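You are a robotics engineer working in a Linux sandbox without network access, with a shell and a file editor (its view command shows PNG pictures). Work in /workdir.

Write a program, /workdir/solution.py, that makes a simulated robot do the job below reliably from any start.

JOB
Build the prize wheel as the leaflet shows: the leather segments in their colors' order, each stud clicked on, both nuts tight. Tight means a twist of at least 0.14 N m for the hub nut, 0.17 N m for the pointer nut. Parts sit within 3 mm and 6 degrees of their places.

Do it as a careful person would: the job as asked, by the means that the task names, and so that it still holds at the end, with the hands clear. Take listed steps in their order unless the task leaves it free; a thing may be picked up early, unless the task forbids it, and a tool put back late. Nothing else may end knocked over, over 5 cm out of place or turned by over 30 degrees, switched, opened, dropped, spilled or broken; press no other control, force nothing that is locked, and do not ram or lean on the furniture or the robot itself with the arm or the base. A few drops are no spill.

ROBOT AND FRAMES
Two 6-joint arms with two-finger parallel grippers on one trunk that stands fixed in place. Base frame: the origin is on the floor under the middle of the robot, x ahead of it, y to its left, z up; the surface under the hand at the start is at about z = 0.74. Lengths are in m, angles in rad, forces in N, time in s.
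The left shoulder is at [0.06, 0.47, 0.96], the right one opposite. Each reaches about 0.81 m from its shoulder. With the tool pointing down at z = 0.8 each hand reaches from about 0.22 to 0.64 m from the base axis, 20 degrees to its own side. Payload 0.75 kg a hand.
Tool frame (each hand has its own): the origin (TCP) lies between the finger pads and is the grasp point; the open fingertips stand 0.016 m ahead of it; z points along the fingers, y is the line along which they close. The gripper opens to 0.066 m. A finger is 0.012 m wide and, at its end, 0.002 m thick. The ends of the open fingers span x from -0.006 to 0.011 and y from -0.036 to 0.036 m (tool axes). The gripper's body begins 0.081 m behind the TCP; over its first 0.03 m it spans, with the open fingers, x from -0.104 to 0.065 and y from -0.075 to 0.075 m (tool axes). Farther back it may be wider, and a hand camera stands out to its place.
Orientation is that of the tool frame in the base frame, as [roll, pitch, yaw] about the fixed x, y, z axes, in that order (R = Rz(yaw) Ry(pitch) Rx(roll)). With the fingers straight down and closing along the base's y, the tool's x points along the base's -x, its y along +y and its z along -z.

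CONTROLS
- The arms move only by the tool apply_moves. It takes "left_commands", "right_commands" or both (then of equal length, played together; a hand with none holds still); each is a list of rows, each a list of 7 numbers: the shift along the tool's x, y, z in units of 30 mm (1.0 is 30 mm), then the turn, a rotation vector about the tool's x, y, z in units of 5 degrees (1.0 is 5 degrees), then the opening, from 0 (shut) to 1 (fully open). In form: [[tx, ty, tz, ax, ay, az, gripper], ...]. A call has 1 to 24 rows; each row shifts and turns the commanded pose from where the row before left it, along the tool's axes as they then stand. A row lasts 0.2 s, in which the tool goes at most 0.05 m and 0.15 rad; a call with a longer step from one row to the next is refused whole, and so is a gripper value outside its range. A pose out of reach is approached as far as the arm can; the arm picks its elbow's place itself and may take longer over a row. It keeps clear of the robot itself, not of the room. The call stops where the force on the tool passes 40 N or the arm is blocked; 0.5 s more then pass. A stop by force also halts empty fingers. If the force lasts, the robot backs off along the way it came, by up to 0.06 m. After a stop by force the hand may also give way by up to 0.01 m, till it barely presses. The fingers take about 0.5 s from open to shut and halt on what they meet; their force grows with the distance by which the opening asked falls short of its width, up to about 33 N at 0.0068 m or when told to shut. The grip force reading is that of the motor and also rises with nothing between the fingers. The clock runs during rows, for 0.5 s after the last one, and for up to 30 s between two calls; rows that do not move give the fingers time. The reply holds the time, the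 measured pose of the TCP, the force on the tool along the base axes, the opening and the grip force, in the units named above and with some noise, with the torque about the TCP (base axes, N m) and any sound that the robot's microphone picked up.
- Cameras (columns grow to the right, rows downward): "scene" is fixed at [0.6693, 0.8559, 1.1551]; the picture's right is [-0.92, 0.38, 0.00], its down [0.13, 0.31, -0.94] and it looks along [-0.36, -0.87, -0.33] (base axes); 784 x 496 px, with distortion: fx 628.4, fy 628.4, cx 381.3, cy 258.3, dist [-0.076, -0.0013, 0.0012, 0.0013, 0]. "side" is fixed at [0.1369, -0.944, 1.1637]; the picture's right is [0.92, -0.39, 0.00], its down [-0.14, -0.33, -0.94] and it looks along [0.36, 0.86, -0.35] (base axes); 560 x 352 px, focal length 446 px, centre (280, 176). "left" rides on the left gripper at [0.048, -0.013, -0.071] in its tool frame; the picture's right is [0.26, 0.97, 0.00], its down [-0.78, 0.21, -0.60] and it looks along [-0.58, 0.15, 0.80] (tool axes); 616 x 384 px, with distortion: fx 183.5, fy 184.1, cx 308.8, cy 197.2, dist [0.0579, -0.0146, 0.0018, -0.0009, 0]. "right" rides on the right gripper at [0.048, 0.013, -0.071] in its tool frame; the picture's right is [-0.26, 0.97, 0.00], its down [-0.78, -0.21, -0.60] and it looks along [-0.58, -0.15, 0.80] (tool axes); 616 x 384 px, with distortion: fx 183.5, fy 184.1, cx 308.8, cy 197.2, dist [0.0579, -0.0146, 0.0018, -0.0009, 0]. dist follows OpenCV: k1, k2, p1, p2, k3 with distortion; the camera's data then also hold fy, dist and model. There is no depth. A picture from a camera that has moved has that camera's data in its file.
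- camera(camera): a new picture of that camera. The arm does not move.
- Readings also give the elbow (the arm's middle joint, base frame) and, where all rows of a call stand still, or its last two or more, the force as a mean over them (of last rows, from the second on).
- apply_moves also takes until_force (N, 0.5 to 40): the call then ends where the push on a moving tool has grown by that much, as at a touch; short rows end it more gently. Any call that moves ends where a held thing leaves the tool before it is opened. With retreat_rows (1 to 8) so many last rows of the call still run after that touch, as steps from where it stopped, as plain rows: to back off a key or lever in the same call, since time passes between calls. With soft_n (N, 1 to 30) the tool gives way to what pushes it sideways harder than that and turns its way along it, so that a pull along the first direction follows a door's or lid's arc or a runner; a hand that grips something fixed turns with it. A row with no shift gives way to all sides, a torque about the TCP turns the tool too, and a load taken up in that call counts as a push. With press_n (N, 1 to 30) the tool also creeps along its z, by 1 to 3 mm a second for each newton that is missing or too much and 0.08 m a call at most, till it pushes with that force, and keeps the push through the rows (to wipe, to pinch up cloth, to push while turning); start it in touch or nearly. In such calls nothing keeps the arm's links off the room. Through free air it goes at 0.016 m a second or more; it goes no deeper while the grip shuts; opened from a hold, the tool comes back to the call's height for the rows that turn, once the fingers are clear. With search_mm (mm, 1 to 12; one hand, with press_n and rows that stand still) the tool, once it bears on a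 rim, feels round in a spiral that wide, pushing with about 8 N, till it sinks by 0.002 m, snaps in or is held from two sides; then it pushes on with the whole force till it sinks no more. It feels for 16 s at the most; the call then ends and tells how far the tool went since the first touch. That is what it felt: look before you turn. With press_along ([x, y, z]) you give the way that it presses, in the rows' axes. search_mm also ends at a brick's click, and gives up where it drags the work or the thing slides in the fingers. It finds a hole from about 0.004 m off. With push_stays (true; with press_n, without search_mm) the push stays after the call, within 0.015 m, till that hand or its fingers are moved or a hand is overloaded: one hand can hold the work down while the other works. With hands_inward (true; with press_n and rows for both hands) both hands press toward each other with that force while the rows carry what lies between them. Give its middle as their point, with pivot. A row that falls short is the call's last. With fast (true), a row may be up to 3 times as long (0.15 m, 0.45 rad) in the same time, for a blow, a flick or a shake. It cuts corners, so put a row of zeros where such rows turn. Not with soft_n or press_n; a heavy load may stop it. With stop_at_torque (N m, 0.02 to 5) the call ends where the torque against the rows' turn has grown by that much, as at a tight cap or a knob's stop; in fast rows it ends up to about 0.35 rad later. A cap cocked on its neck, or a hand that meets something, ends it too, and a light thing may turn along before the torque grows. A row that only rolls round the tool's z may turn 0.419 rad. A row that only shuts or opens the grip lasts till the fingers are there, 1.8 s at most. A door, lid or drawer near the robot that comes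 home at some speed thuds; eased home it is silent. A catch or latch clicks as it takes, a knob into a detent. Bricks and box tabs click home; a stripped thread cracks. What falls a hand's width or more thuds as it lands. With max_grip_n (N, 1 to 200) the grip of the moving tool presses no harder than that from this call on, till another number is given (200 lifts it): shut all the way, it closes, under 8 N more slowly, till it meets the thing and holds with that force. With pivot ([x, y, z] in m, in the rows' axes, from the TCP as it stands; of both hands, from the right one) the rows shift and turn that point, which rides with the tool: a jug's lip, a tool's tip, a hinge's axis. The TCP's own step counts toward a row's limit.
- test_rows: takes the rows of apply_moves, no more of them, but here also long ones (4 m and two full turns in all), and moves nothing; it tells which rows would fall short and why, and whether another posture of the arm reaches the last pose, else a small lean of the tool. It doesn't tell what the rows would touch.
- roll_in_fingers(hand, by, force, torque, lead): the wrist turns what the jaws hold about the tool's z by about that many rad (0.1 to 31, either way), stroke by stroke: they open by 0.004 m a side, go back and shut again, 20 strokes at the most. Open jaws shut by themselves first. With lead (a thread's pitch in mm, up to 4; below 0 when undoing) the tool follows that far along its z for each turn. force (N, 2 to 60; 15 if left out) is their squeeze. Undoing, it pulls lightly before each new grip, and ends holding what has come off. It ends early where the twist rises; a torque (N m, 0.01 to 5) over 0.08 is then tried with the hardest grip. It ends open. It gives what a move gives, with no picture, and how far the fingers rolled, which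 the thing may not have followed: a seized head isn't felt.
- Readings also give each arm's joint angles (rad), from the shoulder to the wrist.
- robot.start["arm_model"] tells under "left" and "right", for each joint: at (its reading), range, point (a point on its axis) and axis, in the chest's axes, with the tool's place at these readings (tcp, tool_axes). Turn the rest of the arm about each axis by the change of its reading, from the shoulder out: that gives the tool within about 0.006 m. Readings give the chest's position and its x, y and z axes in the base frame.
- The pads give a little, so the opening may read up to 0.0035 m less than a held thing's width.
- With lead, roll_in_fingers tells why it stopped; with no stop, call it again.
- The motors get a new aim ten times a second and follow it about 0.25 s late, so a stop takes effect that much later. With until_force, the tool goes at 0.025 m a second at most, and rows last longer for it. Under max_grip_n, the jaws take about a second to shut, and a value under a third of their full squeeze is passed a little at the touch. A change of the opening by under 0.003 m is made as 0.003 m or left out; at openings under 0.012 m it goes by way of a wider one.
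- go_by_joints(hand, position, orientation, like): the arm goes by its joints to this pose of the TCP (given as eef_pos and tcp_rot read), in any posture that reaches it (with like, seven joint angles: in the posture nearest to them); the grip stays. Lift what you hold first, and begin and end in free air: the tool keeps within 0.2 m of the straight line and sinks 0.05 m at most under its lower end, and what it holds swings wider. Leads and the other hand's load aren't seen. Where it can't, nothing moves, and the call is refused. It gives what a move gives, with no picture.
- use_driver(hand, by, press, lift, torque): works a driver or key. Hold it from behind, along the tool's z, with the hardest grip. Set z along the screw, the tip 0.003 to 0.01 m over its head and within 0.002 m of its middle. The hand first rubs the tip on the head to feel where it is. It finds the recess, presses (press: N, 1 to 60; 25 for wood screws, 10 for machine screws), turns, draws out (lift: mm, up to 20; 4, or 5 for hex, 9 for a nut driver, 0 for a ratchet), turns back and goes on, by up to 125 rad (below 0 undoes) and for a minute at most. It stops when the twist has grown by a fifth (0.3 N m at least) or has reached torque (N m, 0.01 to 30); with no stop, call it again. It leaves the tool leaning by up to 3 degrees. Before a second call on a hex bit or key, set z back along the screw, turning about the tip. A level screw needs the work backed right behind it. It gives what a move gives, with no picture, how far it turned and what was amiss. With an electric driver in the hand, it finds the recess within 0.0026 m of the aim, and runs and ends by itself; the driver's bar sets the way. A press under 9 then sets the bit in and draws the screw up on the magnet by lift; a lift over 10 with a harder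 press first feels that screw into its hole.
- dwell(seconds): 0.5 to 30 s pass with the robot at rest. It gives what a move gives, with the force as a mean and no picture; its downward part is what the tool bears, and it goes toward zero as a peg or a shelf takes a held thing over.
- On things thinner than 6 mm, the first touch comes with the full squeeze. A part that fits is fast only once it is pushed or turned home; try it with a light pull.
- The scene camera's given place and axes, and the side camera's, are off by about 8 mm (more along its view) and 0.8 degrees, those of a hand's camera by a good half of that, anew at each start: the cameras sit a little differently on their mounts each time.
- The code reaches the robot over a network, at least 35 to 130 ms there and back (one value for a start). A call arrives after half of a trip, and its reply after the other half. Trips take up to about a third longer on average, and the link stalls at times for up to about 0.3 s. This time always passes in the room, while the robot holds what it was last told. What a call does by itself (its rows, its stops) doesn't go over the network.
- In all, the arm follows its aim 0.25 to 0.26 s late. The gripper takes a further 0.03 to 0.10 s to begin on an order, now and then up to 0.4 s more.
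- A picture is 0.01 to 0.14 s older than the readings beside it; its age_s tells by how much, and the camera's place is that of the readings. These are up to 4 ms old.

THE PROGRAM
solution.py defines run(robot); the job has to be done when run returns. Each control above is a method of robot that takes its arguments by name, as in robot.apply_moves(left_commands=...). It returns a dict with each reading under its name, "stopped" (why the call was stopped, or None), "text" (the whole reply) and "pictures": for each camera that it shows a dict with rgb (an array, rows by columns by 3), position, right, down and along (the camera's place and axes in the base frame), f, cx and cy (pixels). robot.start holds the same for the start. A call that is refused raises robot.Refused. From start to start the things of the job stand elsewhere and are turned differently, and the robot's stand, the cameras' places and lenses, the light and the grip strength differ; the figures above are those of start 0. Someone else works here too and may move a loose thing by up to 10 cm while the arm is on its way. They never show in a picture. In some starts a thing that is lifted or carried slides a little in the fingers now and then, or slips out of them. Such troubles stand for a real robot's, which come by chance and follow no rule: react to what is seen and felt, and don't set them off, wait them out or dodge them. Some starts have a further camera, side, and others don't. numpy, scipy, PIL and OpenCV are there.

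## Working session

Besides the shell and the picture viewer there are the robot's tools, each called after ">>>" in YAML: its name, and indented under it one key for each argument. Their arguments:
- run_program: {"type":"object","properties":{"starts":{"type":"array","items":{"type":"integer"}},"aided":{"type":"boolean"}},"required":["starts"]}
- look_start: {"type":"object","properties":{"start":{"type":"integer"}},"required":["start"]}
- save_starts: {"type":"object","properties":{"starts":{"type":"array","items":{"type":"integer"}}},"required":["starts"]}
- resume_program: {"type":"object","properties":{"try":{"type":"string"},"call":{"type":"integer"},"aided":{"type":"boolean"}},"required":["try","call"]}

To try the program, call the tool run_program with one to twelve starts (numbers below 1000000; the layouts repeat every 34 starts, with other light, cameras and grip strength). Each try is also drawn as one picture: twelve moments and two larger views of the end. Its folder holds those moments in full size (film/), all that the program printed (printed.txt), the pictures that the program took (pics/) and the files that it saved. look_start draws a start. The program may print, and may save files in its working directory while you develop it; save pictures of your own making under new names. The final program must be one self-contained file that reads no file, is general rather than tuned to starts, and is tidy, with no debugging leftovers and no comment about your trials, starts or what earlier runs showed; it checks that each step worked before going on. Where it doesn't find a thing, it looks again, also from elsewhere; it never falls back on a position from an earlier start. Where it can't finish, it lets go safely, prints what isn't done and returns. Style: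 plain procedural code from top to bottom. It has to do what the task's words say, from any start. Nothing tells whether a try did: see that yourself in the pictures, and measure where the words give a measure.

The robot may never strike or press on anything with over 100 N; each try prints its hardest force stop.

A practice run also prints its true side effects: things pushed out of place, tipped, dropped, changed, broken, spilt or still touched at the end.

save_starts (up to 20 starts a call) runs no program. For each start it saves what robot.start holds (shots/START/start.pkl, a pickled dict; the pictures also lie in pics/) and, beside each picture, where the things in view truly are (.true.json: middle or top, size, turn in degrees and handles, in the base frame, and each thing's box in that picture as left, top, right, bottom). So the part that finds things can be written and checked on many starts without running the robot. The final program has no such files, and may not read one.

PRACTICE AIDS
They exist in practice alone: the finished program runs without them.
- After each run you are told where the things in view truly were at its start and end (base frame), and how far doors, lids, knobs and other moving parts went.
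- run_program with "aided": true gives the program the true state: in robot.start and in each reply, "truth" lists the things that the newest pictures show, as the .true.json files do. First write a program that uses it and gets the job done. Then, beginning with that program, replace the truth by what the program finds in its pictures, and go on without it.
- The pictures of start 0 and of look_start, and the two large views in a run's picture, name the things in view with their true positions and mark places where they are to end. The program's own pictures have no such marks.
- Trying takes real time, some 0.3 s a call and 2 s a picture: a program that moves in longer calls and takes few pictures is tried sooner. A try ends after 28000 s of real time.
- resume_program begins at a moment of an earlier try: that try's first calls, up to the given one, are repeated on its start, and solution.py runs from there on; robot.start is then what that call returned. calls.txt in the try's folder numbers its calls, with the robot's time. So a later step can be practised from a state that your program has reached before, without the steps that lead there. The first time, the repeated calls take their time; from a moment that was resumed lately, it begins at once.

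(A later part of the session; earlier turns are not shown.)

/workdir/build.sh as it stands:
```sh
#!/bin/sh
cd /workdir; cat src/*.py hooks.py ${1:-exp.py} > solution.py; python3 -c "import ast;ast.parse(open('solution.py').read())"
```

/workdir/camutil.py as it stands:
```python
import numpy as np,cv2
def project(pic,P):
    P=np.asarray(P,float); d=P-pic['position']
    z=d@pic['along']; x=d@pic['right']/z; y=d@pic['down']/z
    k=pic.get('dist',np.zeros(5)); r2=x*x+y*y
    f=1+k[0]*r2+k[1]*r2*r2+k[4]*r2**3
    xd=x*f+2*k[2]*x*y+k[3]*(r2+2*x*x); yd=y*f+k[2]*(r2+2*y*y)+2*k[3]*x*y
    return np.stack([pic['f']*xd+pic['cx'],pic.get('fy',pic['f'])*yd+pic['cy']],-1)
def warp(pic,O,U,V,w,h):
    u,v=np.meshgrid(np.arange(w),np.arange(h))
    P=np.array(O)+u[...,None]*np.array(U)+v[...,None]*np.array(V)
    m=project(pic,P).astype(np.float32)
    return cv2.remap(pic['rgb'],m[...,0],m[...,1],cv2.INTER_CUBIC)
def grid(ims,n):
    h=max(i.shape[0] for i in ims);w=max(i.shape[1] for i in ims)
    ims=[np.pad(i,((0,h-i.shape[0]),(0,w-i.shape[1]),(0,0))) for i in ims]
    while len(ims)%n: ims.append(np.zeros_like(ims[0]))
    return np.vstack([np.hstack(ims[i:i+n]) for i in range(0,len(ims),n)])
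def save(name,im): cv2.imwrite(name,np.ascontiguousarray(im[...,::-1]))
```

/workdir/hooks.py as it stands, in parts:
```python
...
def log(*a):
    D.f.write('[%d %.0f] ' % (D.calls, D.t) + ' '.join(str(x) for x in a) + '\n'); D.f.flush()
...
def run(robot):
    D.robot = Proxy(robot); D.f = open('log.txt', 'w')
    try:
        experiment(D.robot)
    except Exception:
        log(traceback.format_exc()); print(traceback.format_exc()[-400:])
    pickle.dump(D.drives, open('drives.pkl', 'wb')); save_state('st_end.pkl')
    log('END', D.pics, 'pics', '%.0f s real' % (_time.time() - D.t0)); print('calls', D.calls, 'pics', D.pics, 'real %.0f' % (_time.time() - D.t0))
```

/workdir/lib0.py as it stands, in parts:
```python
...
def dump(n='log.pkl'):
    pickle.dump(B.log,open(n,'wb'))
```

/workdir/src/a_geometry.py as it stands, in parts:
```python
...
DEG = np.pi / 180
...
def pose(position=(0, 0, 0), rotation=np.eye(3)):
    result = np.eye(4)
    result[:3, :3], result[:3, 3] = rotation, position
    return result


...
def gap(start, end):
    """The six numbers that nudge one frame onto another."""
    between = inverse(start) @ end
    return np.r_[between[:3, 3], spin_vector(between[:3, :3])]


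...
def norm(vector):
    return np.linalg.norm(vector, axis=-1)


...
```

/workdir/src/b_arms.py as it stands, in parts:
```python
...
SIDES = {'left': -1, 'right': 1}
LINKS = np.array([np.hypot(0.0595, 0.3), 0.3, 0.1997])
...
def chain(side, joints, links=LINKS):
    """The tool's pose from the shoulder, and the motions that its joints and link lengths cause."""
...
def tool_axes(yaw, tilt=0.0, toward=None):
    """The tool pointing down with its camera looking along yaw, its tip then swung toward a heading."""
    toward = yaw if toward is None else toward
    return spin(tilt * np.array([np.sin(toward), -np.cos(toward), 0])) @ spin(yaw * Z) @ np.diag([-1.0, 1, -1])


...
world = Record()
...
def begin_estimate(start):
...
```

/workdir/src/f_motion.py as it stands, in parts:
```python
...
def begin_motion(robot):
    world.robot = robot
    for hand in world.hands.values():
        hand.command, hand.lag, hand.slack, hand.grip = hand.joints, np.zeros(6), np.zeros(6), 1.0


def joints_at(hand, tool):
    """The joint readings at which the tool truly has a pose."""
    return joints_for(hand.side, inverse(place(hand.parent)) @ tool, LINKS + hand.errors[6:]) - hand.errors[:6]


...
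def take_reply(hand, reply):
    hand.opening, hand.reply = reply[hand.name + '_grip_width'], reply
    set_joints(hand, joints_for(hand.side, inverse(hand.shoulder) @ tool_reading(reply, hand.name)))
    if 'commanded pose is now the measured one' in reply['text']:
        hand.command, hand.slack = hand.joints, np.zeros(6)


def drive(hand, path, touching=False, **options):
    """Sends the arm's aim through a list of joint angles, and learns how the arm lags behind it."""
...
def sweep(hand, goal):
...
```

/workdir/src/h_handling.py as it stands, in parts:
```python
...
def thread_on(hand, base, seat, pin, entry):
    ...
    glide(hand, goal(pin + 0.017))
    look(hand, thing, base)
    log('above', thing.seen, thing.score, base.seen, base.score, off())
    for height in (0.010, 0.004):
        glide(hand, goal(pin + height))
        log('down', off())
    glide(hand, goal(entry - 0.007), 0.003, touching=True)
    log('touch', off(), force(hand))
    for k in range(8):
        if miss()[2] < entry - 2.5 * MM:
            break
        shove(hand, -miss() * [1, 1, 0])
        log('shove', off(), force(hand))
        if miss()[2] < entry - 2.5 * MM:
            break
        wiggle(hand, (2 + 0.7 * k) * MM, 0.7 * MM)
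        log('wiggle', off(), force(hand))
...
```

View /workdir/v/a.png

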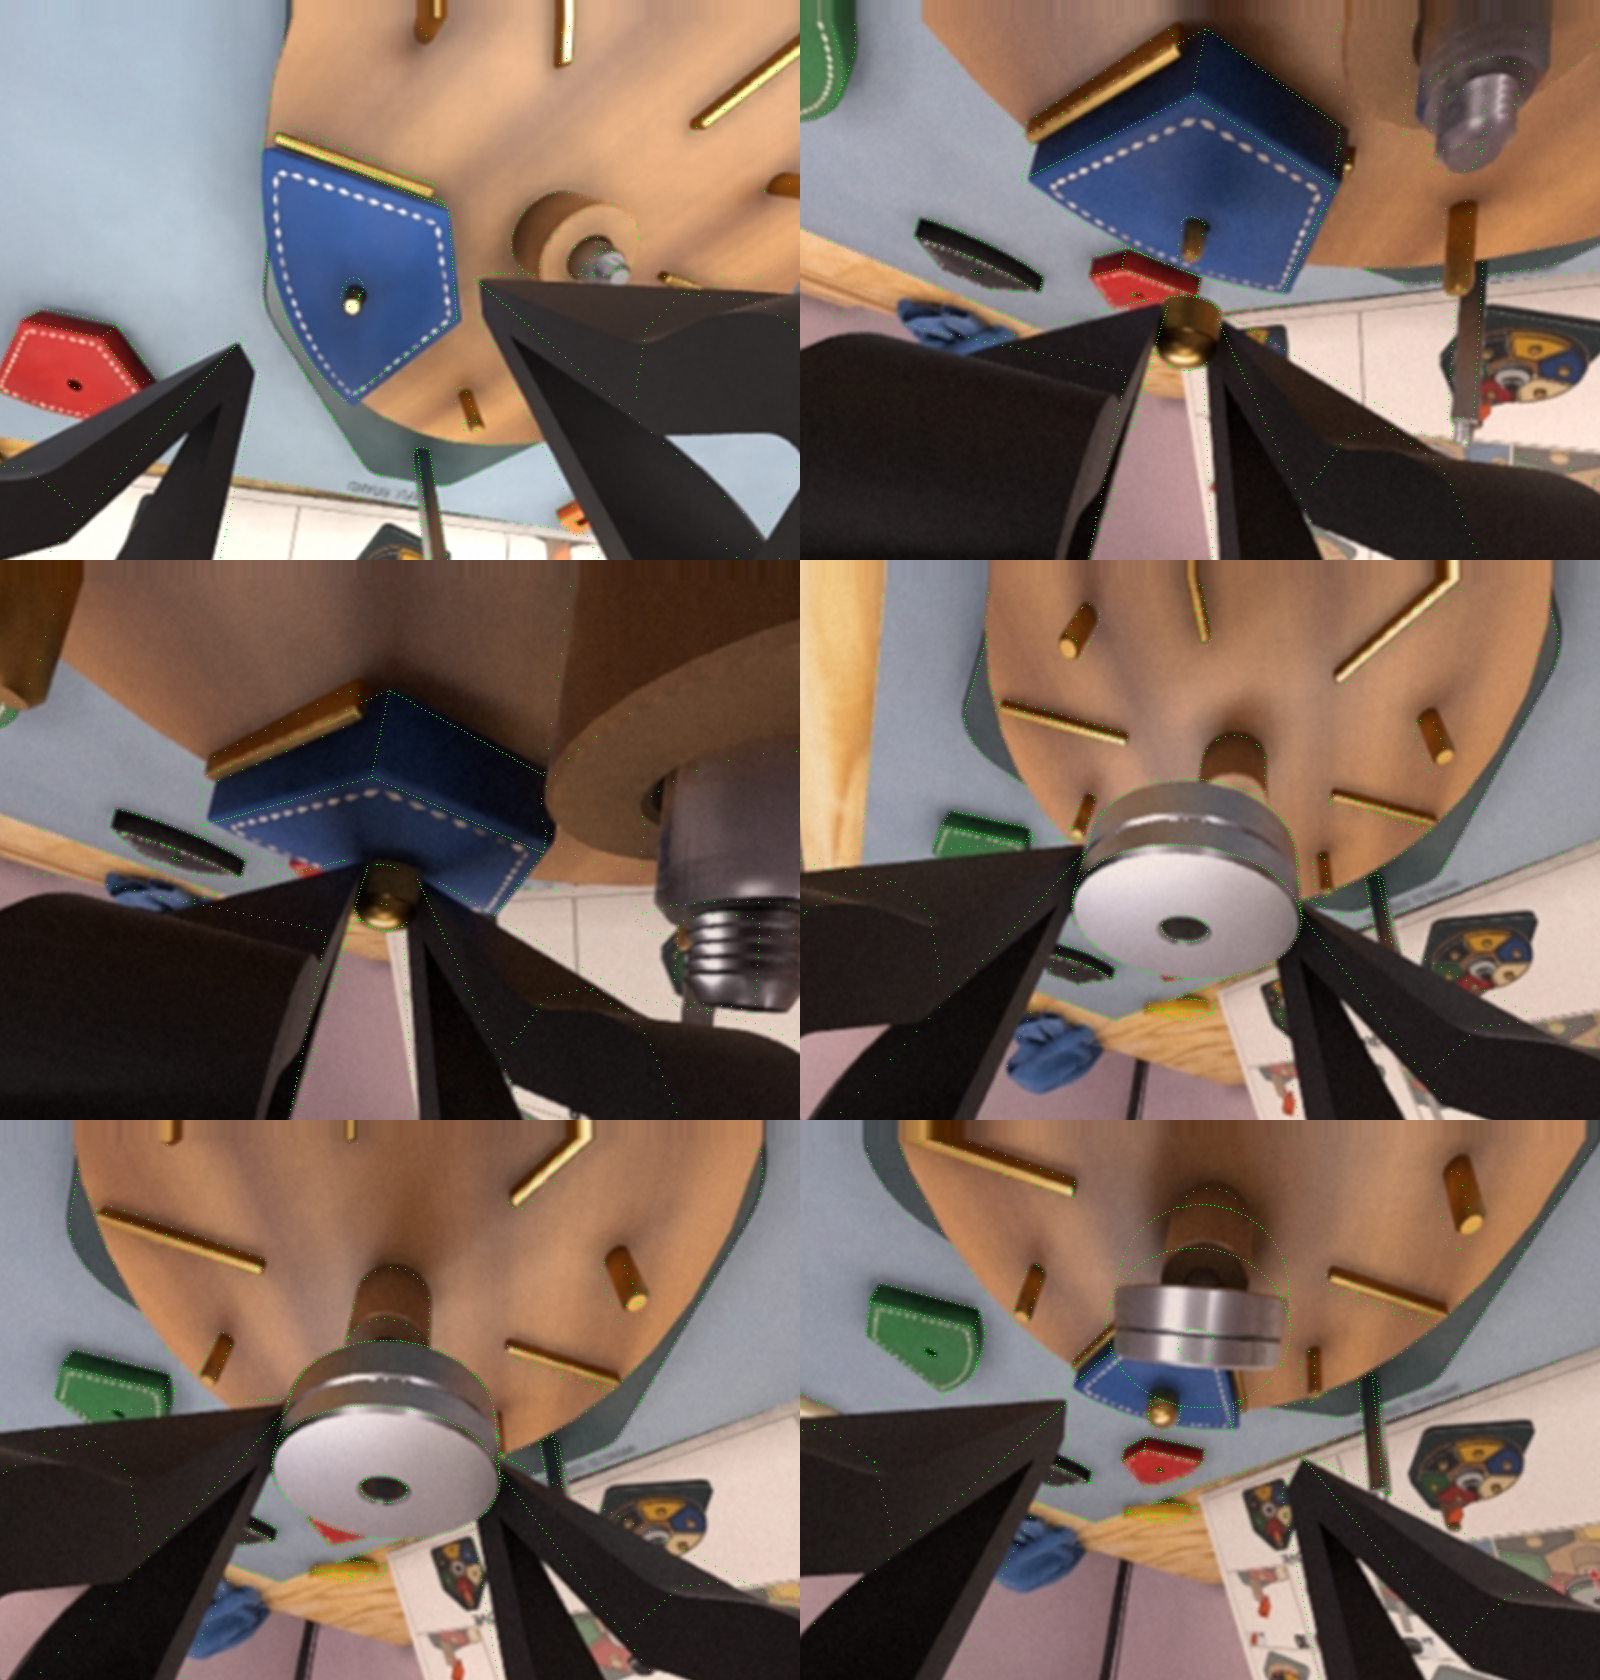

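```bash
cd /workdir && cat > t8.py <<'E'
from dev import *
def torques(side,q):
    # gravity moment proxies: unit masses at elbow, wrist, tool
    F,M=chain(side,q);tcp=F[:3,3];w=tcp-LINKS[2]*F[:3,2];c=tcp-0.1*F[:3,2]
    return np.array([-(M[:3,j]+np.cross(M[3:,j],c))[2] for j in range(6)])
for run in sys.argv[1:]:
  for c,n,t,h,b,p,j,s in pickle.load(open(f'runs/{run}/drives.pkl','rb')):
    if t: continue
    last=p[-1]-(p[-2] if len(p)>1 else b[0])
    print('%3d %s %-7s'%(c,n[0],h or ''),'tau',(torques(SIDES[n],j)[[1,2,4]]*100).round(0),'last',(last*1e3).round(0),'moved',((j-b[1])*1e3).round(0) if len(p)<4 else '','lag',((j-p[-1])*1e3).round(0))
E
python3 t8.py 013_start0 | sed 's/\. / /g; s/\.\]/]/g; s/  */ /g'
```

```text
 1 l tau [42 26 2] last [ 0 47 14 50 -53 -59] moved lag [ -4 -9 -11 6 7 -2]
 3 l tau [42 23 2] last [ -8 43 16 70 -48 -78] moved [ -15 82 36 134 -97 -156] lag [ 4 -9 -11 12 9 -14]
 5 l tau [42 23 2] last [ -2 12 -16 5 -0 -4] moved [-1 11 2 5 -6 -2] lag [ 5 -7 5 18 3 -16]
 6 l tau [42 22 2] last [ 9 38 14 66 -37 -72] moved [ 4 36 -0 57 -40 -59] lag [ 0 -8 -9 9 -0 -3]
 7 l tau [42 22 2] last [-9 6 0 0 0 0] moved [ -4 7 0 11 7 -13] lag [ 6 -8 -9 20 7 -16]
 8 l tau [42 22 2] last [ -1 1 -14 0 0 0] moved [ 2 -0 -1 -15 -3 16] lag [ 8 -9 4 5 4 -0]
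 12 l bush tau [61 35 5] last [ 0 8 34 5 -35 -8] moved lag [ -2 -4 -11 -4 2 5]
 14 l bush tau [61 34 5] last [ 2 -24 37 9 -41 -7] moved [ 0 4 26 9 -23 -9] lag [ -4 25 -23 -3 18 2]
 16 l bush tau [61 34 5] last [ 3 -0 27 -5 -37 9] moved [ 2 0 33 -2 -40 1] lag [ -5 26 -19 1 15 -8]
 17 l bush tau [61 34 5] last [ 1 29 4 5 -12 3] moved [ 1 1 13 7 -21 2] lag [-6 -2 -9 3 5 -8]
 26 l tau [48 29 5] last [ 0 47 21 9 -68 -10] moved lag [ -2 -7 -1 35 -1 -26]
 28 l tau [48 27 5] last [ 2 41 5 -15 -44 11] moved [ 11 82 8 -34 -87 26] lag [ -3 -4 -6 31 3 -25]
 30 l tau [48 27 5] last [-14 8 -13 -1 -0 -1] moved [-7 8 1 6 -2 -6] lag [ 4 -4 8 38 1 -31]
 31 l tau [48 26 5] last [ 9 33 19 12 -48 -12] moved [ 3 29 7 -3 -45 6] lag [ -1 -7 -4 23 4 -13]
 32 l tau [48 26 5] last [ -9 9 -16 0 0 0] moved [ -1 11 -1 9 -4 -11] lag [ 7 -5 11 33 0 -24]
 33 l tau [48 26 5] last [ -1 -27 -1 0 0 0] moved [-1 -1 -2 -6 3 10] lag [ 7 21 10 26 3 -14]
 34 l tau [48 26 5] last [ 9 -1 -1 0 0 0] moved [ -0 -2 -1 25 -6 -27] lag [ -2 20 10 51 -3 -41]
 35 l tau [48 26 5] last [-10 -0 16 0 0 0] moved [-3 -1 3 6 -1 -6] lag [ 5 20 -3 58 -3 -47]
 39 l disc tau [62 35 5] last [ 0 4 39 -1 -37 3] moved lag [ 2 6 -19 0 14 -4]
 41 l disc tau [61 34 5] last [-12 -26 44 63 -53 -51] moved [ -8 3 54 54 -56 -37] lag [ 6 36 -12 -9 12 11]
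 43 l disc tau [62 34 5] last [ 12 -1 6 4 -17 -7] moved [ 2 -3 11 12 -22 -13] lag [-5 33 -5 -2 4 6]
 44 l disc tau [61 34 5] last [ 3 32 4 -12 -8 13] moved [ 3 5 4 -6 4 2] lag [-5 7 -5 4 17 -5]
 57 l tau [22 30 1] last [-0 -0 0 0 -0 -0] moved lag [-10 3 5 28 -10 -17]
 58 r tau [48 26 0] last [ 0 34 19 0 -53 -0] moved lag [-3 -6 -6 13 2 1]
 60 r tau [48 25 0] last [ -6 36 9 3 -43 -8] moved [ -7 69 20 4 -84 -14] lag [10 -5 -8 12 4 1]
 62 r tau [48 25 0] last [ -5 10 -15 2 -3 1] moved [-5 13 -4 -0 -5 2] lag [ 9 -5 7 12 -1 3]
 63 r tau [48 24 0] last [ 9 29 18 -0 -38 -4] moved [ -1 31 1 1 -34 -8] lag [ -0 -3 -10 13 4 -0]
 64 r tau [48 24 0] last [ 1 5 -14 0 0 0] moved [ 1 6 1 2 -4 -3] lag [-1 -2 5 16 -0 -3]
 68 r segment tau [55 30 0] last [ 0 24 66 0 -84 -0] moved lag [ -4 1 -14 10 9 -10]
 70 r segment tau [55 29 0] last [ 7 12 23 10 -38 6] moved [ 2 15 16 8 -31 8] lag [ -8 1 -17 7 12 -6]
 72 r segment tau [55 29 0] last [ 5 7 11 -6 -20 -8] moved [ 6 12 6 -2 -15 0] lag [ -6 3 -16 10 12 4]
 73 r segment tau [55 29 0] last [-10 5 6 5 -14 -4] moved [ -0 5 5 1 -19 -7] lag [ 4 3 -17 5 8 2]
 80 r tau [22 29 0] last [ 0 0 -0 -0 -0 0] moved lag [-10 9 5 25 -8 -14]
 81 l tau [37 17 -5] last [ 0 53 7 11 -47 -37] moved lag [ -2 -4 -1 17 0 -11]
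 83 l tau [37 15 -6] last [-20 58 -11 44 -3 -67] moved [ -37 111 -13 89 -12 -129] lag [10 -6 14 15 0 -4]
 85 l tau [37 15 -5] last [ 23 -36 22 -27 -45 29] moved [ 14 -11 5 -15 -42 12] lag [ 0 21 -6 28 6 -21]
 86 l tau [37 15 -5] last [-10 25 8 0 0 0] moved [-0 1 7 -7 -4 3] lag [ 10 -3 -7 21 2 -17]
 87 l tau [37 14 -5] last [ 10 38 -17 12 -28 -24] moved [ 2 38 -1 8 -24 -11] lag [ 2 -3 10 17 6 -4]
 88 l tau [37 14 -5] last [ -0 9 -11 0 0 0] moved [ 1 9 -12 -0 0 1] lag [ 4 -3 8 17 6 -3]
 92 l stud tau [65 37 8] last [ 0 36 43 18 -72 -23] moved lag [ -2 0 -18 -4 12 8]
 94 l stud tau [64 36 7] last [ 0 16 22 61 -25 -46] moved [ -0 17 17 53 -21 -42] lag [ -3 1 -21 -8 14 8]
 96 l stud tau [64 36 7] last [ 0 8 12 13 -22 -9] moved [ 0 8 11 14 -20 -7] lag [ -3 1 -20 -7 15 11]
 97 l stud tau [64 36 7] last [ -0 10 1 4 -12 -8] moved [ -0 9 5 13 -18 -22] lag [ -3 -1 -15 2 9 -2]
```

```bash
cd /workdir && cat > exp1.py <<'E'
def experiment(robot):
    begin_estimate(robot.start); begin_motion(robot); H = list(world.hands.values()); R = []
    rs = np.random.RandomState(int(robot.start['left_eef_pos'][0] * 1e4))
    for h in H: sweep(h, pose([0.4, -0.3 * h.side, 0.96], tool_axes(0)))
    for h in H:
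        for k in range(4):
            before = h.command.copy(), h.joints.copy()
            drive(h, [h.command + [0, 0.03 * (-1) ** k, 0, 0, 0, 0]], until_force=0.5)
            log(h.name, (before[1] - before[0]) * 1e3, (h.joints - before[1]) * 1e3)
            if h.reply['stopped']: break
    def both(goals, n, tag, still=0):
        cmds = {}
        for h, q in zip(H, goals):
            rows = []; frame = chain(h.side, h.command)[0]
            for s in np.arange(1, n + 1) / n:
                b, frame = frame, chain(h.side, h.command + s * (q - h.command))[0]
                rows.append([*(gap(b, frame) / np.repeat([0.03, 5 * DEG], 3)).tolist(), 1.0])
            cmds[h.name + '_commands'] = rows + [[0] * 6 + [1.0]] * still
        r = robot.apply_moves(**cmds)
        for h, q in zip(H, goals):
            d = q - h.command; h.command = q; take_reply(h, r); R.append((tag, h.name, q, d, h.joints.copy(), np.array(r[h.name + '_joint angles'])))
    def far(goals):
        n = max(max(abs(q - h.command).max() / 0.06, 1) for h, q in zip(H, goals))
        for k in range(int(n / 20) + 1, 0, -1): both([h.command + (q - h.command) / k for h, q in zip(H, goals)], min(int(n) + 1, 22), 'far')
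    for i, (d, tilt) in enumerate(((0.33, 0), (0.55, 0), (0.45, 25), (0.63, 28), (0.70, 45))):
        q0 = [joints_at(h, pose([0.06 + d * np.cos(0.45), -h.side * (0.47 - d * np.sin(0.45)), 0.95], tool_axes(h.side * 0.45 + (tilt == 0) * rs.uniform(-1.5, 1.5), tilt * DEG, h.side * 0.45))) for h in H]
        far(q0)
        for k in range(6):
            off = [rs.choice([-1, 1], 6) * 0.045 for h in H]
            both([q + o for q, o in zip(q0, off)], 3, 'out'); both(q0, 2, 'rand')
        if i in (1, 3):
            for style, (n, still) in enumerate(((1, 0), (8, 0), (3, 3))):
                for k in range(4):
                    both([q + [0.025, -0.07, -0.03, 0.02, 0.03, 0.02] for q in q0], 2, 'up'); both(q0, n, 'rep%d_%d' % (i, style), still)
    pickle.dump(R, open('id.pkl', 'wb'))
E
./build.sh exp1.py
```

```text
(no output)
```

>>> run_program:
  starts: [0,35,70,105]

```text
start 0: the program ran to its end; ended at 50 s after 33 calls; force stops 0; side effects: none; picture: runs/017_start0/film.png
truly, at the start (base frame, m): wheel plinth middle [0.478, -0.06, 0.8], turned -90.0 degrees; nylon bush middle [0.402, 0.165, 0.76], turned -90.0 degrees; wheel disc middle [0.559, 0.294, 0.769], turned 171.0 degrees; red leather segment middle [0.574, -0.245, 0.759], turned 0.0 degrees; cream leather segment middle [0.336, -0.45, 0.759], turned 70.0 degrees; blue leather segment middle [0.481, -0.245, 0.759], turned 0.0 degrees; yellow leather segment middle [0.668, -0.36, 0.754], turned 134.0 degrees; black leather segment middle [0.512, -0.352, 0.759], turned 98.0 degrees; green leather segment middle [0.388, -0.245, 0.759], turned 0.0 degrees; hub cover middle [0.475, 0.087, 0.761], turned -57.0 degrees; pointer post middle [0.408, 0.098, 0.782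], turned -90.0 degrees; pointer arrow middle [0.599, 0.089, 0.757], turned -118.0 degrees; dome stud middle [0.403, 0.353, 0.759], turned -83.0 degrees; dome stud middle [0.35, 0.279, 0.759], turned -90.0 degrees; dome stud middle [0.318, 0.329, 0.759], turned 81.0 degrees; dome stud middle [0.355, 0.215, 0.759], turned 77.0 degrees
truly, at the end (base frame, m): wheel plinth middle [0.478, -0.06, 0.8], turned -90.0 degrees; nylon bush middle [0.402, 0.165, 0.76], turned -90.0 degrees; wheel disc middle [0.559, 0.294, 0.769], turned 171.0 degrees; red leather segment middle [0.574, -0.245, 0.759], turned 0.0 degrees; cream leather segment middle [0.336, -0.45, 0.759], turned 70.0 degrees; blue leather segment middle [0.481, -0.245, 0.759], turned 0.0 degrees; yellow leather segment middle [0.668, -0.36, 0.754], turned 134.0 degrees; black leather segment middle [0.512, -0.352, 0.759], turned 98.0 degrees; green leather segment middle [0.388, -0.245, 0.759], turned 0.0 degrees; hub cover middle [0.475, 0.087, 0.761], turned -57.0 degrees; pointer post middle [0.408, 0.098, 0.782], turned -90.0 degrees; pointer arrow middle [0.599, 0.089, 0.757], turned -118.0 degrees; dome stud middle [0.403, 0.353, 0.759], turned -83.0 degrees; dome stud middle [0.35, 0.279, 0.759], turned -90.0 degrees; dome stud middle [0.318, 0.329, 0.759], turned 81.0 degrees; dome stud middle [0.355, 0.215, 0.759], turned 77.0 degrees
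oth
    r = robot.apply_moves(**cmds)
  File "solution.py", line 1213, in f
    r = getattr(self.r, n)(**k); D.calls += 1; D.t = r.get('time', D.t)
           ~~~~~~~~~~~~^^
Refused: row 1 steps farther than a row can; nothing moved

calls 32 pics 0 real 34

start 35: the program ran to its end; ended at 50 s after 33 calls; force stops 0; side effects: none; picture: runs/017_start35/film.png
truly, at the start (base frame, m): wheel plinth middle [0.428, -0.06, 0.8], turned -90.0 degrees; nylon bush middle [0.352, 0.165, 0.76], turned -90.0 degrees; wheel disc middle [0.531, 0.304, 0.769], turned 167.0 degrees; red leather segment middle [0.524, -0.245, 0.759], turned 0.0 degrees; cream leather segment middle [0.328, -0.46, 0.759], turned 176.0 degrees; blue leather segment middle [0.407, -0.217, 0.759], turned 0.0 degrees; yellow leather segment middle [0.567, -0.46, 0.759], turned 30.0 degrees; black leather segment middle [0.567, -0.338, 0.759], turned 97.0 degrees; green leather segment middle [0.294, -0.219, 0.759], turned 143.0 degrees; hub cover middle [0.43, 0.098, 0.761], turned -90.0 degrees; pointer post middle [0.358, 0.098, 0.782], turned -90.0 degrees; pointer arrow middle [0.497, 0.102, 0.757], turned -147.0 degrees; dome stud middle [0.271, 0.333, 0.759], turned 24.0 degrees; dome stud middle [0.25, 0.273, 0.747], turned 90.0 degrees; dome stud middle [0.335, 0.368, 0.747], turned 66.0 degrees; dome stud middle [0.283, -0.078, 0.759], turned -103.0 degrees
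truly, at the end (base frame, m): wheel plinth middle [0.428, -0.06, 0.8], turned -90.0 degrees; nylon bush middle [0.352, 0.165, 0.76], turned -90.0 degrees; wheel disc middle [0.531, 0.304, 0.769], turned 167.0 degrees; red leather segment middle [0.524, -0.245, 0.759], turned 0.0 degrees; cream leather segment middle [0.328, -0.46, 0.759], turned 176.0 degrees; blue leather segment middle [0.407, -0.217, 0.759], turned 0.0 degrees; yellow leather segment middle [0.567, -0.46, 0.759], turned 30.0 degrees; black leather segment middle [0.567, -0.338, 0.759], turned 97.0 degrees; green leather segment middle [0.294, -0.219, 0.759], turned 143.0 degrees; hub cover middle [0.43, 0.098, 0.761], turned -90.0 degrees; pointer post middle [0.358, 0.098, 0.782], turned -90.0 degrees; pointer arrow middle [0.497, 0.102, 0.757], turned -147.0 degrees; dome stud middle [0.271, 0.333, 0.759], turned 24.0 degrees; dome stud middle [0.25, 0.273, 0.747], turned 90.0 degrees; dome stud middle [0.335, 0.368, 0.747], turned 66.0 degrees; dome stud middle [0.283, -0.078, 0.759], turned -103.0 degrees
oth
    r = robot.apply_moves(**cmds)
  File "solution.py", line 1213, in f
    r = getattr(self.r, n)(**k); D.calls += 1; D.t = r.get('time', D.t)
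           ~~~~~~~~~~~~^^
Refused: row 1 steps farther than a row can; nothing moved

calls 32 pics 0 real 31

start 70: the program ran to its end; ended at 54 s after 34 calls; force stops 0; side effects: none; picture: runs/017_start70/film.png
truly, at the start (base frame, m): wheel plinth middle [0.478, 0.04, 0.8], turned -90.0 degrees; nylon bush middle [0.402, 0.265, 0.76], turned -90.0 degrees; wheel disc middle [0.54, 0.35, 0.769], turned -90.0 degrees; red leather segment middle [0.587, -0.159, 0.759], turned 3.0 degrees; cream leather segment middle [0.338, -0.265, 0.759], turned -75.0 degrees; blue leather segment middle [0.481, -0.145, 0.759], turned 0.0 degrees; yellow leather segment middle [0.685, -0.243, 0.747], turned -74.0 degrees; black leather segment middle [0.448, -0.301, 0.759], turned 36.0 degrees; green leather segment middle [0.349, -0.1, 0.759], turned 89.0 degrees; hub cover middle [0.48, 0.186, 0.761], turned -33.0 degrees; pointer post middle [0.389, 0.206, 0.782], turned 66.0 degrees; pointer arrow middle [0.577, 0.198, 0.757], turned -90.0 degrees; dome stud middle [0.317, 0.123, 0.759], turned 46.0 degrees; dome stud middle [0.331, 0.299, 0.759], turned 24.0 degrees; dome stud middle [0.316, 0.023, 0.759], turned -121.0 degrees; dome stud middle [0.326, 0.341, 0.759], turned -66.0 degrees
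truly, at the end (base frame, m): wheel plinth middle [0.478, 0.04, 0.8], turned -90.0 degrees; nylon bush middle [0.402, 0.265, 0.76], turned -90.0 degrees; wheel disc middle [0.54, 0.35, 0.769], turned -90.0 degrees; red leather segment middle [0.587, -0.159, 0.759], turned 3.0 degrees; cream leather segment middle [0.338, -0.265, 0.759], turned -75.0 degrees; blue leather segment middle [0.481, -0.145, 0.759], turned 0.0 degrees; yellow leather segment middle [0.685, -0.243, 0.747], turned -74.0 degrees; black leather segment middle [0.448, -0.301, 0.759], turned 36.0 degrees; green leather segment middle [0.349, -0.1, 0.759], turned 89.0 degrees; hub cover middle [0.48, 0.186, 0.761], turned -33.0 degrees; pointer post middle [0.389, 0.206, 0.782], turned 66.0 degrees; pointer arrow middle [0.577, 0.198, 0.757], turned -90.0 degrees; dome stud middle [0.317, 0.123, 0.759], turned 46.0 degrees; dome stud middle [0.331, 0.299, 0.759], turned 24.0 degrees; dome stud middle [0.316, 0.023, 0.759], turned -121.0 degrees; dome stud middle [0.326, 0.341, 0.759], turned -66.0 degrees
oth
    r = robot.apply_moves(**cmds)
  File "solution.py", line 1213, in f
    r = getattr(self.r, n)(**k); D.calls += 1; D.t = r.get('time', D.t)
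           ~~~~~~~~~~~~^^
Refused: row 1 steps farther than a row can; nothing moved

calls 33 pics 0 real 33

start 105: the program ran to its end; ended at 54 s after 34 calls; force stops 0; side effects: none; picture: runs/017_start105/film.png
truly, at the start (base frame, m): wheel plinth middle [0.478, 0.04, 0.8], turned -90.0 degrees; nylon bush middle [0.402, 0.265, 0.76], turned -90.0 degrees; wheel disc middle [0.608, 0.423, 0.769], turned 34.0 degrees; red leather segment middle [0.574, -0.145, 0.759], turned 0.0 degrees; cream leather segment middle [0.38, -0.348, 0.759], turned 74.0 degrees; blue leather segment middle [0.481, -0.145, 0.759], turned 0.0 degrees; yellow leather segment middle [0.663, -0.306, 0.754], turned -173.0 degrees; black leather segment middle [0.543, -0.336, 0.759], turned 48.0 degrees; green leather segment middle [0.393, -0.109, 0.759], turned 90.0 degrees; hub cover middle [0.473, 0.178, 0.761], turned 0.0 degrees; pointer post middle [0.384, 0.208, 0.782], turned -16.0 degrees; pointer arrow middle [0.575, 0.169, 0.757], turned 82.0 degrees; dome stud middle [0.321, 0.348, 0.759], turned 170.0 degrees; dome stud middle [0.276, 0.229, 0.747], turned 95.0 degrees; dome stud middle [0.383, 0.468, 0.747], turned 49.0 degrees; dome stud middle [0.348, 0.426, 0.759], turned 165.0 degrees
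truly, at the end (base frame, m): wheel plinth middle [0.478, 0.04, 0.8], turned -90.0 degrees; nylon bush middle [0.402, 0.265, 0.76], turned -90.0 degrees; wheel disc middle [0.608, 0.423, 0.769], turned 34.0 degrees; red leather segment middle [0.574, -0.145, 0.759], turned 0.0 degrees; cream leather segment middle [0.38, -0.348, 0.759], turned 74.0 degrees; blue leather segment middle [0.481, -0.145, 0.759], turned 0.0 degrees; yellow leather segment middle [0.663, -0.306, 0.754], turned -173.0 degrees; black leather segment middle [0.543, -0.336, 0.759], turned 48.0 degrees; green leather segment middle [0.393, -0.109, 0.759], turned 90.0 degrees; hub cover middle [0.473, 0.178, 0.761], turned 0.0 degrees; pointer post middle [0.384, 0.208, 0.782], turned -16.0 degrees; pointer arrow middle [0.575, 0.169, 0.757], turned 82.0 degrees; dome stud middle [0.321, 0.348, 0.759], turned 170.0 degrees; dome stud middle [0.276, 0.229, 0.747], turned 95.0 degrees; dome stud middle [0.383, 0.468, 0.747], turned 49.0 degrees; dome stud middle [0.348, 0.426, 0.759], turned 165.0 degrees
oth
    r = robot.apply_moves(**cmds)
  File "solution.py", line 1213, in f
    r = getattr(self.r, n)(**k); D.calls += 1; D.t = r.get('time', D.t)
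           ~~~~~~~~~~~~^^
Refused: row 1 steps farther than a row can; nothing moved

calls 33 pics 0 real 33
```

```bash
cd /workdir && grep -v '^  [F ~^]' runs/017_start0/log.txt | cut -c1-350 | head -8; sed -i 's/((1, 0), (8, 0), (3, 3))/((2, 0), (8, 0), (3, 3))/; s/\[0.025, -0.07, -0.03, 0.02, 0.03, 0.02\]/[0.025, -0.06, -0.025, 0.02, 0.03, 0.02]/; s/both(q0, 2, .rand.)/both(q0, 3, "rand")/; s/abs(q - h.command).max() \/ 0.06/abs(q - h.command).max() \/ 0.04/' exp1.py; sed -i "s/print(traceback.format_exc()\[-400:\])/print(traceback.format_exc()[-120:])/" hooks.py; ./build.sh exp1.py
```

```text
[3 7]    REPLY apply_moves {'until_force': 0.5} ["stopped in row 1 (left hand): the force on the tool changed by as much as was asked; the commanded pose now lies on the row's line, as far along as the tool got"]
[3 7] left [ 0.077  8.741  1.17   7.975 -5.631 -0.423] [-2.018 -0.606  1.508  1.415  1.84  -5.436]
[4 8]    REPLY apply_moves {'until_force': 0.5} ["stopped in row 1 (right hand): the force on the tool changed by as much as was asked; the commanded pose now lies on the row's line, as far along as the tool got"]
[4 8] right [ 0.92  -4.195 -2.301 12.621  0.255 -4.972] [ 0.349  4.171 -0.324  0.04  -3.879  2.283]
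[32 50] Traceback (most recent call last):
Refused: row 1 steps farther than a row can; nothing moved

[32 50] END 0 pics 34 s real
```

>>> run_program:
  starts: [35,70,105]

```text
start 35: the program ran to its end; ended at 190 s after 121 calls; force stops 0; side effects: none; picture: runs/018_start35/film.png
truly, at the start (base frame, m): wheel plinth middle [0.428, -0.06, 0.8], turned -90.0 degrees; nylon bush middle [0.352, 0.165, 0.76], turned -90.0 degrees; wheel disc middle [0.531, 0.304, 0.769], turned 167.0 degrees; red leather segment middle [0.524, -0.245, 0.759], turned 0.0 degrees; cream leather segment middle [0.328, -0.46, 0.759], turned 176.0 degrees; blue leather segment middle [0.407, -0.217, 0.759], turned 0.0 degrees; yellow leather segment middle [0.567, -0.46, 0.759], turned 30.0 degrees; black leather segment middle [0.567, -0.338, 0.759], turned 97.0 degrees; green leather segment middle [0.294, -0.219, 0.759], turned 143.0 degrees; hub cover middle [0.43, 0.098, 0.761], turned -90.0 degrees; pointer post middle [0.358, 0.098, 0.782], turned -90.0 degrees; pointer arrow middle [0.497, 0.102, 0.757], turned -147.0 degrees; dome stud middle [0.271, 0.333, 0.759], turned 24.0 degrees; dome stud middle [0.25, 0.273, 0.747], turned 90.0 degrees; dome stud middle [0.335, 0.368, 0.747], turned 66.0 degrees; dome stud middle [0.283, -0.078, 0.759], turned -103.0 degrees
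truly, at the end (base frame, m): wheel plinth middle [0.428, -0.06, 0.8], turned -90.0 degrees; nylon bush middle [0.352, 0.165, 0.76], turned -90.0 degrees; wheel disc middle [0.531, 0.304, 0.769], turned 167.0 degrees; red leather segment middle [0.524, -0.245, 0.759], turned 0.0 degrees; cream leather segment middle [0.328, -0.46, 0.759], turned 176.0 degrees; blue leather segment middle [0.407, -0.217, 0.759], turned 0.0 degrees; yellow leather segment middle [0.567, -0.46, 0.759], turned 30.0 degrees; black leather segment middle [0.567, -0.338, 0.759], turned 97.0 degrees; green leather segment middle [0.294, -0.219, 0.759], turned 143.0 degrees; hub cover middle [0.43, 0.098, 0.761], turned -90.0 degrees; pointer post middle [0.358, 0.098, 0.782], turned -90.0 degrees; pointer arrow middle [0.497, 0.102, 0.757], turned -147.0 degrees; dome stud middle [0.271, 0.333, 0.759], turned 24.0 degrees; dome stud middle [0.25, 0.273, 0.747], turned 90.0 degrees; dome stud middle [0.335, 0.368, 0.747], turned 66.0 degrees; dome stud middle [0.283, -0.078, 0.759], turned -103.0 degrees
calls 121 pics 0 real 121

start 70: the program ran to its end; ended at 191 s after 122 calls; force stops 0; side effects: none; picture: runs/018_start70/film.png
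truly, at the start (base frame, m): wheel plinth middle [0.478, 0.04, 0.8], turned -90.0 degrees; nylon bush middle [0.402, 0.265, 0.76], turned -90.0 degrees; wheel disc middle [0.54, 0.35, 0.769], turned -90.0 degrees; red leather segment middle [0.587, -0.159, 0.759], turned 3.0 degrees; cream leather segment middle [0.338, -0.265, 0.759], turned -75.0 degrees; blue leather segment middle [0.481, -0.145, 0.759], turned 0.0 degrees; yellow leather segment middle [0.685, -0.243, 0.747], turned -74.0 degrees; black leather segment middle [0.448, -0.301, 0.759], turned 36.0 degrees; green leather segment middle [0.349, -0.1, 0.759], turned 89.0 degrees; hub cover middle [0.48, 0.186, 0.761], turned -33.0 degrees; pointer post middle [0.389, 0.206, 0.782], turned 66.0 degrees; pointer arrow middle [0.577, 0.198, 0.757], turned -90.0 degrees; dome stud middle [0.317, 0.123, 0.759], turned 46.0 degrees; dome stud middle [0.331, 0.299, 0.759], turned 24.0 degrees; dome stud middle [0.316, 0.023, 0.759], turned -121.0 degrees; dome stud middle [0.326, 0.341, 0.759], turned -66.0 degrees
truly, at the end (base frame, m): wheel plinth middle [0.478, 0.04, 0.8], turned -90.0 degrees; nylon bush middle [0.402, 0.265, 0.76], turned -90.0 degrees; wheel disc middle [0.54, 0.35, 0.769], turned -90.0 degrees; red leather segment middle [0.587, -0.159, 0.759], turned 3.0 degrees; cream leather segment middle [0.338, -0.265, 0.759], turned -75.0 degrees; blue leather segment middle [0.481, -0.145, 0.759], turned 0.0 degrees; yellow leather segment middle [0.685, -0.243, 0.747], turned -74.0 degrees; black leather segment middle [0.448, -0.301, 0.759], turned 36.0 degrees; green leather segment middle [0.349, -0.1, 0.759], turned 89.0 degrees; hub cover middle [0.48, 0.186, 0.761], turned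 -33.0 degrees; pointer post middle [0.389, 0.206, 0.782], turned 66.0 degrees; pointer arrow middle [0.577, 0.198, 0.757], turned -90.0 degrees; dome stud middle [0.317, 0.123, 0.759], turned 46.0 degrees; dome stud middle [0.331, 0.299, 0.759], turned 24.0 degrees; dome stud middle [0.316, 0.023, 0.759], turned -121.0 degrees; dome stud middle [0.326, 0.341, 0.759], turned -66.0 degrees
calls 122 pics 0 real 115

start 105: the program ran to its end; ended at 187 s after 121 calls; force stops 0; side effects: none; picture: runs/018_start105/film.png
truly, at the start (base frame, m): wheel plinth middle [0.478, 0.04, 0.8], turned -90.0 degrees; nylon bush middle [0.402, 0.265, 0.76], turned -90.0 degrees; wheel disc middle [0.608, 0.423, 0.769], turned 34.0 degrees; red leather segment middle [0.574, -0.145, 0.759], turned 0.0 degrees; cream leather segment middle [0.38, -0.348, 0.759], turned 74.0 degrees; blue leather segment middle [0.481, -0.145, 0.759], turned 0.0 degrees; yellow leather segment middle [0.663, -0.306, 0.754], turned -173.0 degrees; black leather segment middle [0.543, -0.336, 0.759], turned 48.0 degrees; green leather segment middle [0.393, -0.109, 0.759], turned 90.0 degrees; hub cover middle [0.473, 0.178, 0.761], turned 0.0 degrees; pointer post middle [0.384, 0.208, 0.782], turned -16.0 degrees; pointer arrow middle [0.575, 0.169, 0.757], turned 82.0 degrees; dome stud middle [0.321, 0.348, 0.759], turned 170.0 degrees; dome stud middle [0.276, 0.229, 0.747], turned 95.0 degrees; dome stud middle [0.383, 0.468, 0.747], turned 49.0 degrees; dome stud middle [0.348, 0.426, 0.759], turned 165.0 degrees
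truly, at the end (base frame, m): wheel plinth middle [0.478, 0.04, 0.8], turned -90.0 degrees; nylon bush middle [0.402, 0.265, 0.76], turned -90.0 degrees; wheel disc middle [0.608, 0.423, 0.769], turned 34.0 degrees; red leather segment middle [0.574, -0.145, 0.759], turned 0.0 degrees; cream leather segment middle [0.38, -0.348, 0.759], turned 74.0 degrees; blue leather segment middle [0.481, -0.145, 0.759], turned 0.0 degrees; yellow leather segment middle [0.663, -0.306, 0.754], turned -173.0 degrees; black leather segment middle [0.543, -0.336, 0.759], turned 48.0 degrees; green leather segment middle [0.393, -0.109, 0.759], turned 90.0 degrees; hub cover middle [0.473, 0.178, 0.761], turned 0.0 degrees; pointer post middle [0.384, 0.208, 0.782], turned -16.0 degrees; pointer arrow middle [0.575, 0.169, 0.757], turned 82.0 degrees; dome stud middle [0.321, 0.348, 0.759], turned 170.0 degrees; dome stud middle [0.276, 0.229, 0.747], turned 95.0 degrees; dome stud middle [0.383, 0.468, 0.747], turned 49.0 degrees; dome stud middle [0.348, 0.426, 0.759], turned 165.0 degrees
calls 121 pics 0 real 119
```

```bash
cd /workdir && cat > t9.py <<'E'
from dev import *
def torques(side,q):
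    F,M=chain(side,q);c=F[:3,3]-0.1*F[:3,2]
    return np.array([-(M[:3,j]+np.cross(M[3:,j],c))[2] for j in range(6)]),M
for s in (35,70,105):
  R=pickle.load(open(f'runs/018_start{s}/id.pkl','rb'))
  for n,side in SIDES.items():
    rows=[r for r in R if r[1]==n and r[0]=='rand']
    out=[]
    for i in range(5):
        G=rows[6*i:6*i+6];lag=np.array([g[4]-g[2] for g in G])*1e3;sg=np.sign([g[3] for g in G]);tau=torques(side,G[0][2])[0]
        pl=[];ce=[]
        for j in range(6):
            if abs(sg[:,j].sum())==6: pl.append(np.nan);ce.append(np.nan);continue
            a,b=lag[sg[:,j]<0,j].mean(),lag[sg[:,j]>0,j].mean();pl.append((a-b)/2);ce.append((a+b)/2)
        print(s,n[0],'tau',(tau[[1,2,4]]*100).round(0),'q5 %.2f'%G[0][2][4],'play',np.round(pl,0),'centre',np.round(ce,0))
    for tag in sorted({r[0] for r in R if r[0].startswith('rep')}):
        G=[r for r in R if r[1]==n and r[0]==tag];P=np.array([chain(side,g[4])[0][:3,3] for g in G])*1e3;c=chain(side,G[0][2])[0][:3,3]*1e3
        u=c*[1,1,0]/norm(c[:2]);B=np.array([u,np.cross(Z,u),Z])
        print('     ',tag,'mean',((P.mean(0)-c)@B.T).round(1),'sd',(P@B.T).std(0,ddof=1).round(1),end='')
    print()
E
python3 t9.py | sed 's/\. / /g; s/\.\]/]/g; s/  */ /g'
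```

```text
35 l tau [33 28 0] q5 1.19 play [ 7 10 8 4 2 6] centre [ -2 -24 5 13 -4 -2]
35 l tau [55 30 -0] q5 1.62 play [ 5 15 8 3 3 5] centre [-2 -8 -8 11 7 2]
35 l tau [41 32 4] q5 0.72 play [ 7 10 8 4 2 7] centre [ -3 -19 6 17 -3 -3]
35 l tau [58 35 5] q5 0.99 play [ 4 15 7 3 1 4] centre [ -5 -13 4 15 -1 1]
35 l tau [63 37 7] q5 0.69 play [ 4 15 5 5 7 6] centre [-1 -9 -0 5 4 10]
 rep1_0 mean [ 1.6 -2.9 17 ] sd [0.5 0.4 0.9] rep1_1 mean [ 1 -4.2 16.1] sd [0.1 0.6 1.4] rep1_2 mean [ 1.5 -3.6 17 ] sd [0.6 0.7 0.4] rep3_0 mean [ 0.4 -3.2 18.6] sd [0.5 0.7 0.7] rep3_1 mean [ 0.3 -3.4 17.9] sd [0.4 0.5 1.3] rep3_2 mean [ 0.1 -2.9 19.1] sd [0.7 0.4 0.6]
35 r tau [33 28 0] q5 1.19 play [3 8 9 3 3 2] centre [ -1 -34 -5 9 1 -8]
35 r tau [55 30 -0] q5 1.62 play [ 3 15 5 5 -1 6] centre [ 2 -13 -30 7 17 -3]
35 r tau [41 32 4] q5 0.72 play [ 4 11 nan 3 1 6] centre [ 1 -35 nan 14 -5 -8]
35 r tau [58 35 5] q5 0.99 play [ 3 15 10 3 3 6] centre [ 2 -22 -11 11 7 -2]
35 r tau [63 37 7] q5 0.69 play [ 2 14 8 3 3 4] centre [ 3 -22 -12 10 10 -0]
 rep1_0 mean [ 2.5 3.3 26.4] sd [0.4 0.4 0.6] rep1_1 mean [ 2.7 5 26.3] sd [0.5 0.6 0.5] rep1_2 mean [ 2.6 4.6 25.8] sd [0.1 0.4 0.8] rep3_0 mean [ 1.3 5.1 30.2] sd [0.3 0.4 0.5] rep3_1 mean [ 1.4 5.5 30 ] sd [0.3 0.4 0.2] rep3_2 mean [ 1.5 5.7 30.1] sd [0.5 0.3 0.7]
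70 l tau [33 28 0] q5 1.19 play [ 7 10 8 4 4 7] centre [ -2 -25 -2 11 9 -1]
70 l tau [55 30 -0] q5 1.62 play [ 5 15 9 3 7 4] centre [ -4 -5 -19 9 19 8]
70 l tau [41 32 4] q5 0.72 play [ 7 10 7 1 4 8] centre [ 3 -19 -3 4 8 9]
70 l tau [58 35 5] q5 0.99 play [ 3 12 8 4 5 4] centre [ -2 -3 -18 7 18 7]
70 l tau [63 37 7] q5 0.69 play [ 4 19 2 3 4 4] centre [ 1 -5 -19 -4 19 15]
 rep1_0 mean [ 0.8 -2.2 18 ] sd [0.2 0.9 2 ] rep1_1 mean [ 0.6 -3.3 15.9] sd [1 0.5 1.2] rep1_2 mean [ 1.1 -3.3 16.6] sd [1.1 1.1 2.1] rep3_0 mean [ 2.1 -3.1 19.6] sd [0.1 1.5 1.8] rep3_1 mean [ 0.7 -4.8 19 ] sd [0.8 0.3 1.1] rep3_2 mean [ 1.4 -3.9 19.4] sd [0.4 0.8 0.9]
70 r tau [33 28 -0] q5 1.19 play [5 8 8 3 3 5] centre [ -1 -24 6 6 -9 -2]
70 r tau [55 30 -0] q5 1.62 play [ 4 14 8 2 0 4] centre [ 0 -4 -17 5 8 0]
70 r tau [41 32 4] q5 0.72 play [ 5 10 9 3 2 9] centre [ 2 -19 6 6 -7 -7]
70 r tau [58 35 5] q5 0.99 play [ 3 18 8 3 2 4] centre [ 3 -13 1 5 -3 -2]
70 r tau [63 37 7] q5 0.69 play [ 2 15 6 3 4 7] centre [ 4 -7 -6 2 5 -0]
 rep1_0 mean [ 2 3.5 16.9] sd [0.5 0.2 1 ] rep1_1 mean [ 1.6 4.6 15.2] sd [0.3 0.8 1 ] rep1_2 mean [ 1.7 4 15.9] sd [0.3 1.1 1.9] rep3_0 mean [ 1.5 3.8 17.8] sd [0.5 0.6 1.6] rep3_1 mean [ 1.1 5.9 19.3] sd [0.7 0.3 0.6] rep3_2 mean [ 1.3 5.5 18.5] sd [0.7 1 1.3]
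105 l tau [33 28 0] q5 1.19 play [ 6 7 8 1 -0 6] centre [ 3 -30 -3 4 11 1]
105 l tau [55 30 -0] q5 1.62 play [ 5 14 2 2 6 5] centre [ 2 -12 -17 5 17 3]
105 l tau [41 32 4] q5 0.72 play [ 6 12 11 4 1 4] centre [ 6 -24 -2 -2 13 11]
105 l tau [58 35 5] q5 0.99 play [ 3 13 10 3 nan 3] centre [ 3 -13 -12 -0 nan 6]
105 l tau [63 37 7] q5 0.69 play [ 3 15 8 5 3 3] centre [ 4 -8 -17 -6 21 11]
 rep1_0 mean [ 0.6 -4.1 21.7] sd [0.6 0.5 0.8] rep1_1 mean [-0.3 -5.6 19 ] sd [1 0.6 1.7] rep1_2 mean [ 0.1 -4.9 18.4] sd [1.4 1 1.7] rep3_0 mean [ 1 -4.5 22.8] sd [0.6 0.3 0.5] rep3_1 mean [-0 -6.2 22.5] sd [0.1 0.6 1 ] rep3_2 mean [-0.4 -5.2 23.5] sd [0.8 1.2 0.9]
105 r tau [33 28 0] q5 1.19 play [ 6 8 7 3 0 nan] centre [ -2 -18 -9 7 10 nan]
105 r tau [55 30 -0] q5 1.62 play [ 4 15 16 2 -2 7] centre [ -3 6 -46 9 26 -1]
105 r tau [41 32 4] q5 0.72 play [ 5 11 7 1 2 8] centre [ -3 -12 -9 12 8 -6]
105 r tau [58 35 5] q5 0.99 play [ 4 16 7 1 2 5] centre [ -3 5 -30 6 23 -1]
105 r tau [63 37 7] q5 0.69 play [ 3 nan 4 5 -3 4] centre [ -1 nan -32 6 25 3]
 rep1_0 mean [ 1.5 2.7 16.8] sd [0.8 0.8 1.9] rep1_1 mean [ 1.9 3.8 14.4] sd [0.8 0.8 2.2] rep1_2 mean [ 2.5 3.5 15.7] sd [0.8 0.6 2 ] rep3_0 mean [ 2.7 3.4 19.6] sd [0.9 0.8 0.3] rep3_1 mean [ 2.3 3.9 17.8] sd [0.7 1.2 2.3] rep3_2 mean [ 2.2 3.1 18.2] sd [0.8 0.3 0.4]
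```

```bash
cd /workdir && python3 - <<'E'
s=open('exp1.py').read()
a=s.index("    for h in H:\n        for k in range(4):");b=s.index("    def both")
s=s[:a]+'''    for h in H:
        F = h.shoulder @ chain(h.side, h.joints)[0]; h.command = h.joints.copy()
        take_reply(h, robot.go_by_joints(hand=h.name, position=F[:3, 3].tolist(), orientation=Rotation.from_matrix(F[:3, :3]).as_euler('xyz').tolist(), like=list(h.reply[h.name + '_joint angles'])))
        log(h.name, (h.joints - h.command) * 1e3)
'''+s[b:]
s=s.replace("if i in (1, 3):","if False:").replace("range(6):","range(8):")
open('exp1.py','w').write(s)
s=open('t9.py').read().replace("(35,70,105)","(35,70)").replace("018","019").replace("6*i:6*i+6","8*i:8*i+8").replace("==6","==8")
open('t9.py','w').write(s)
E
./build.sh exp1.py
```

```text
(no output)
```

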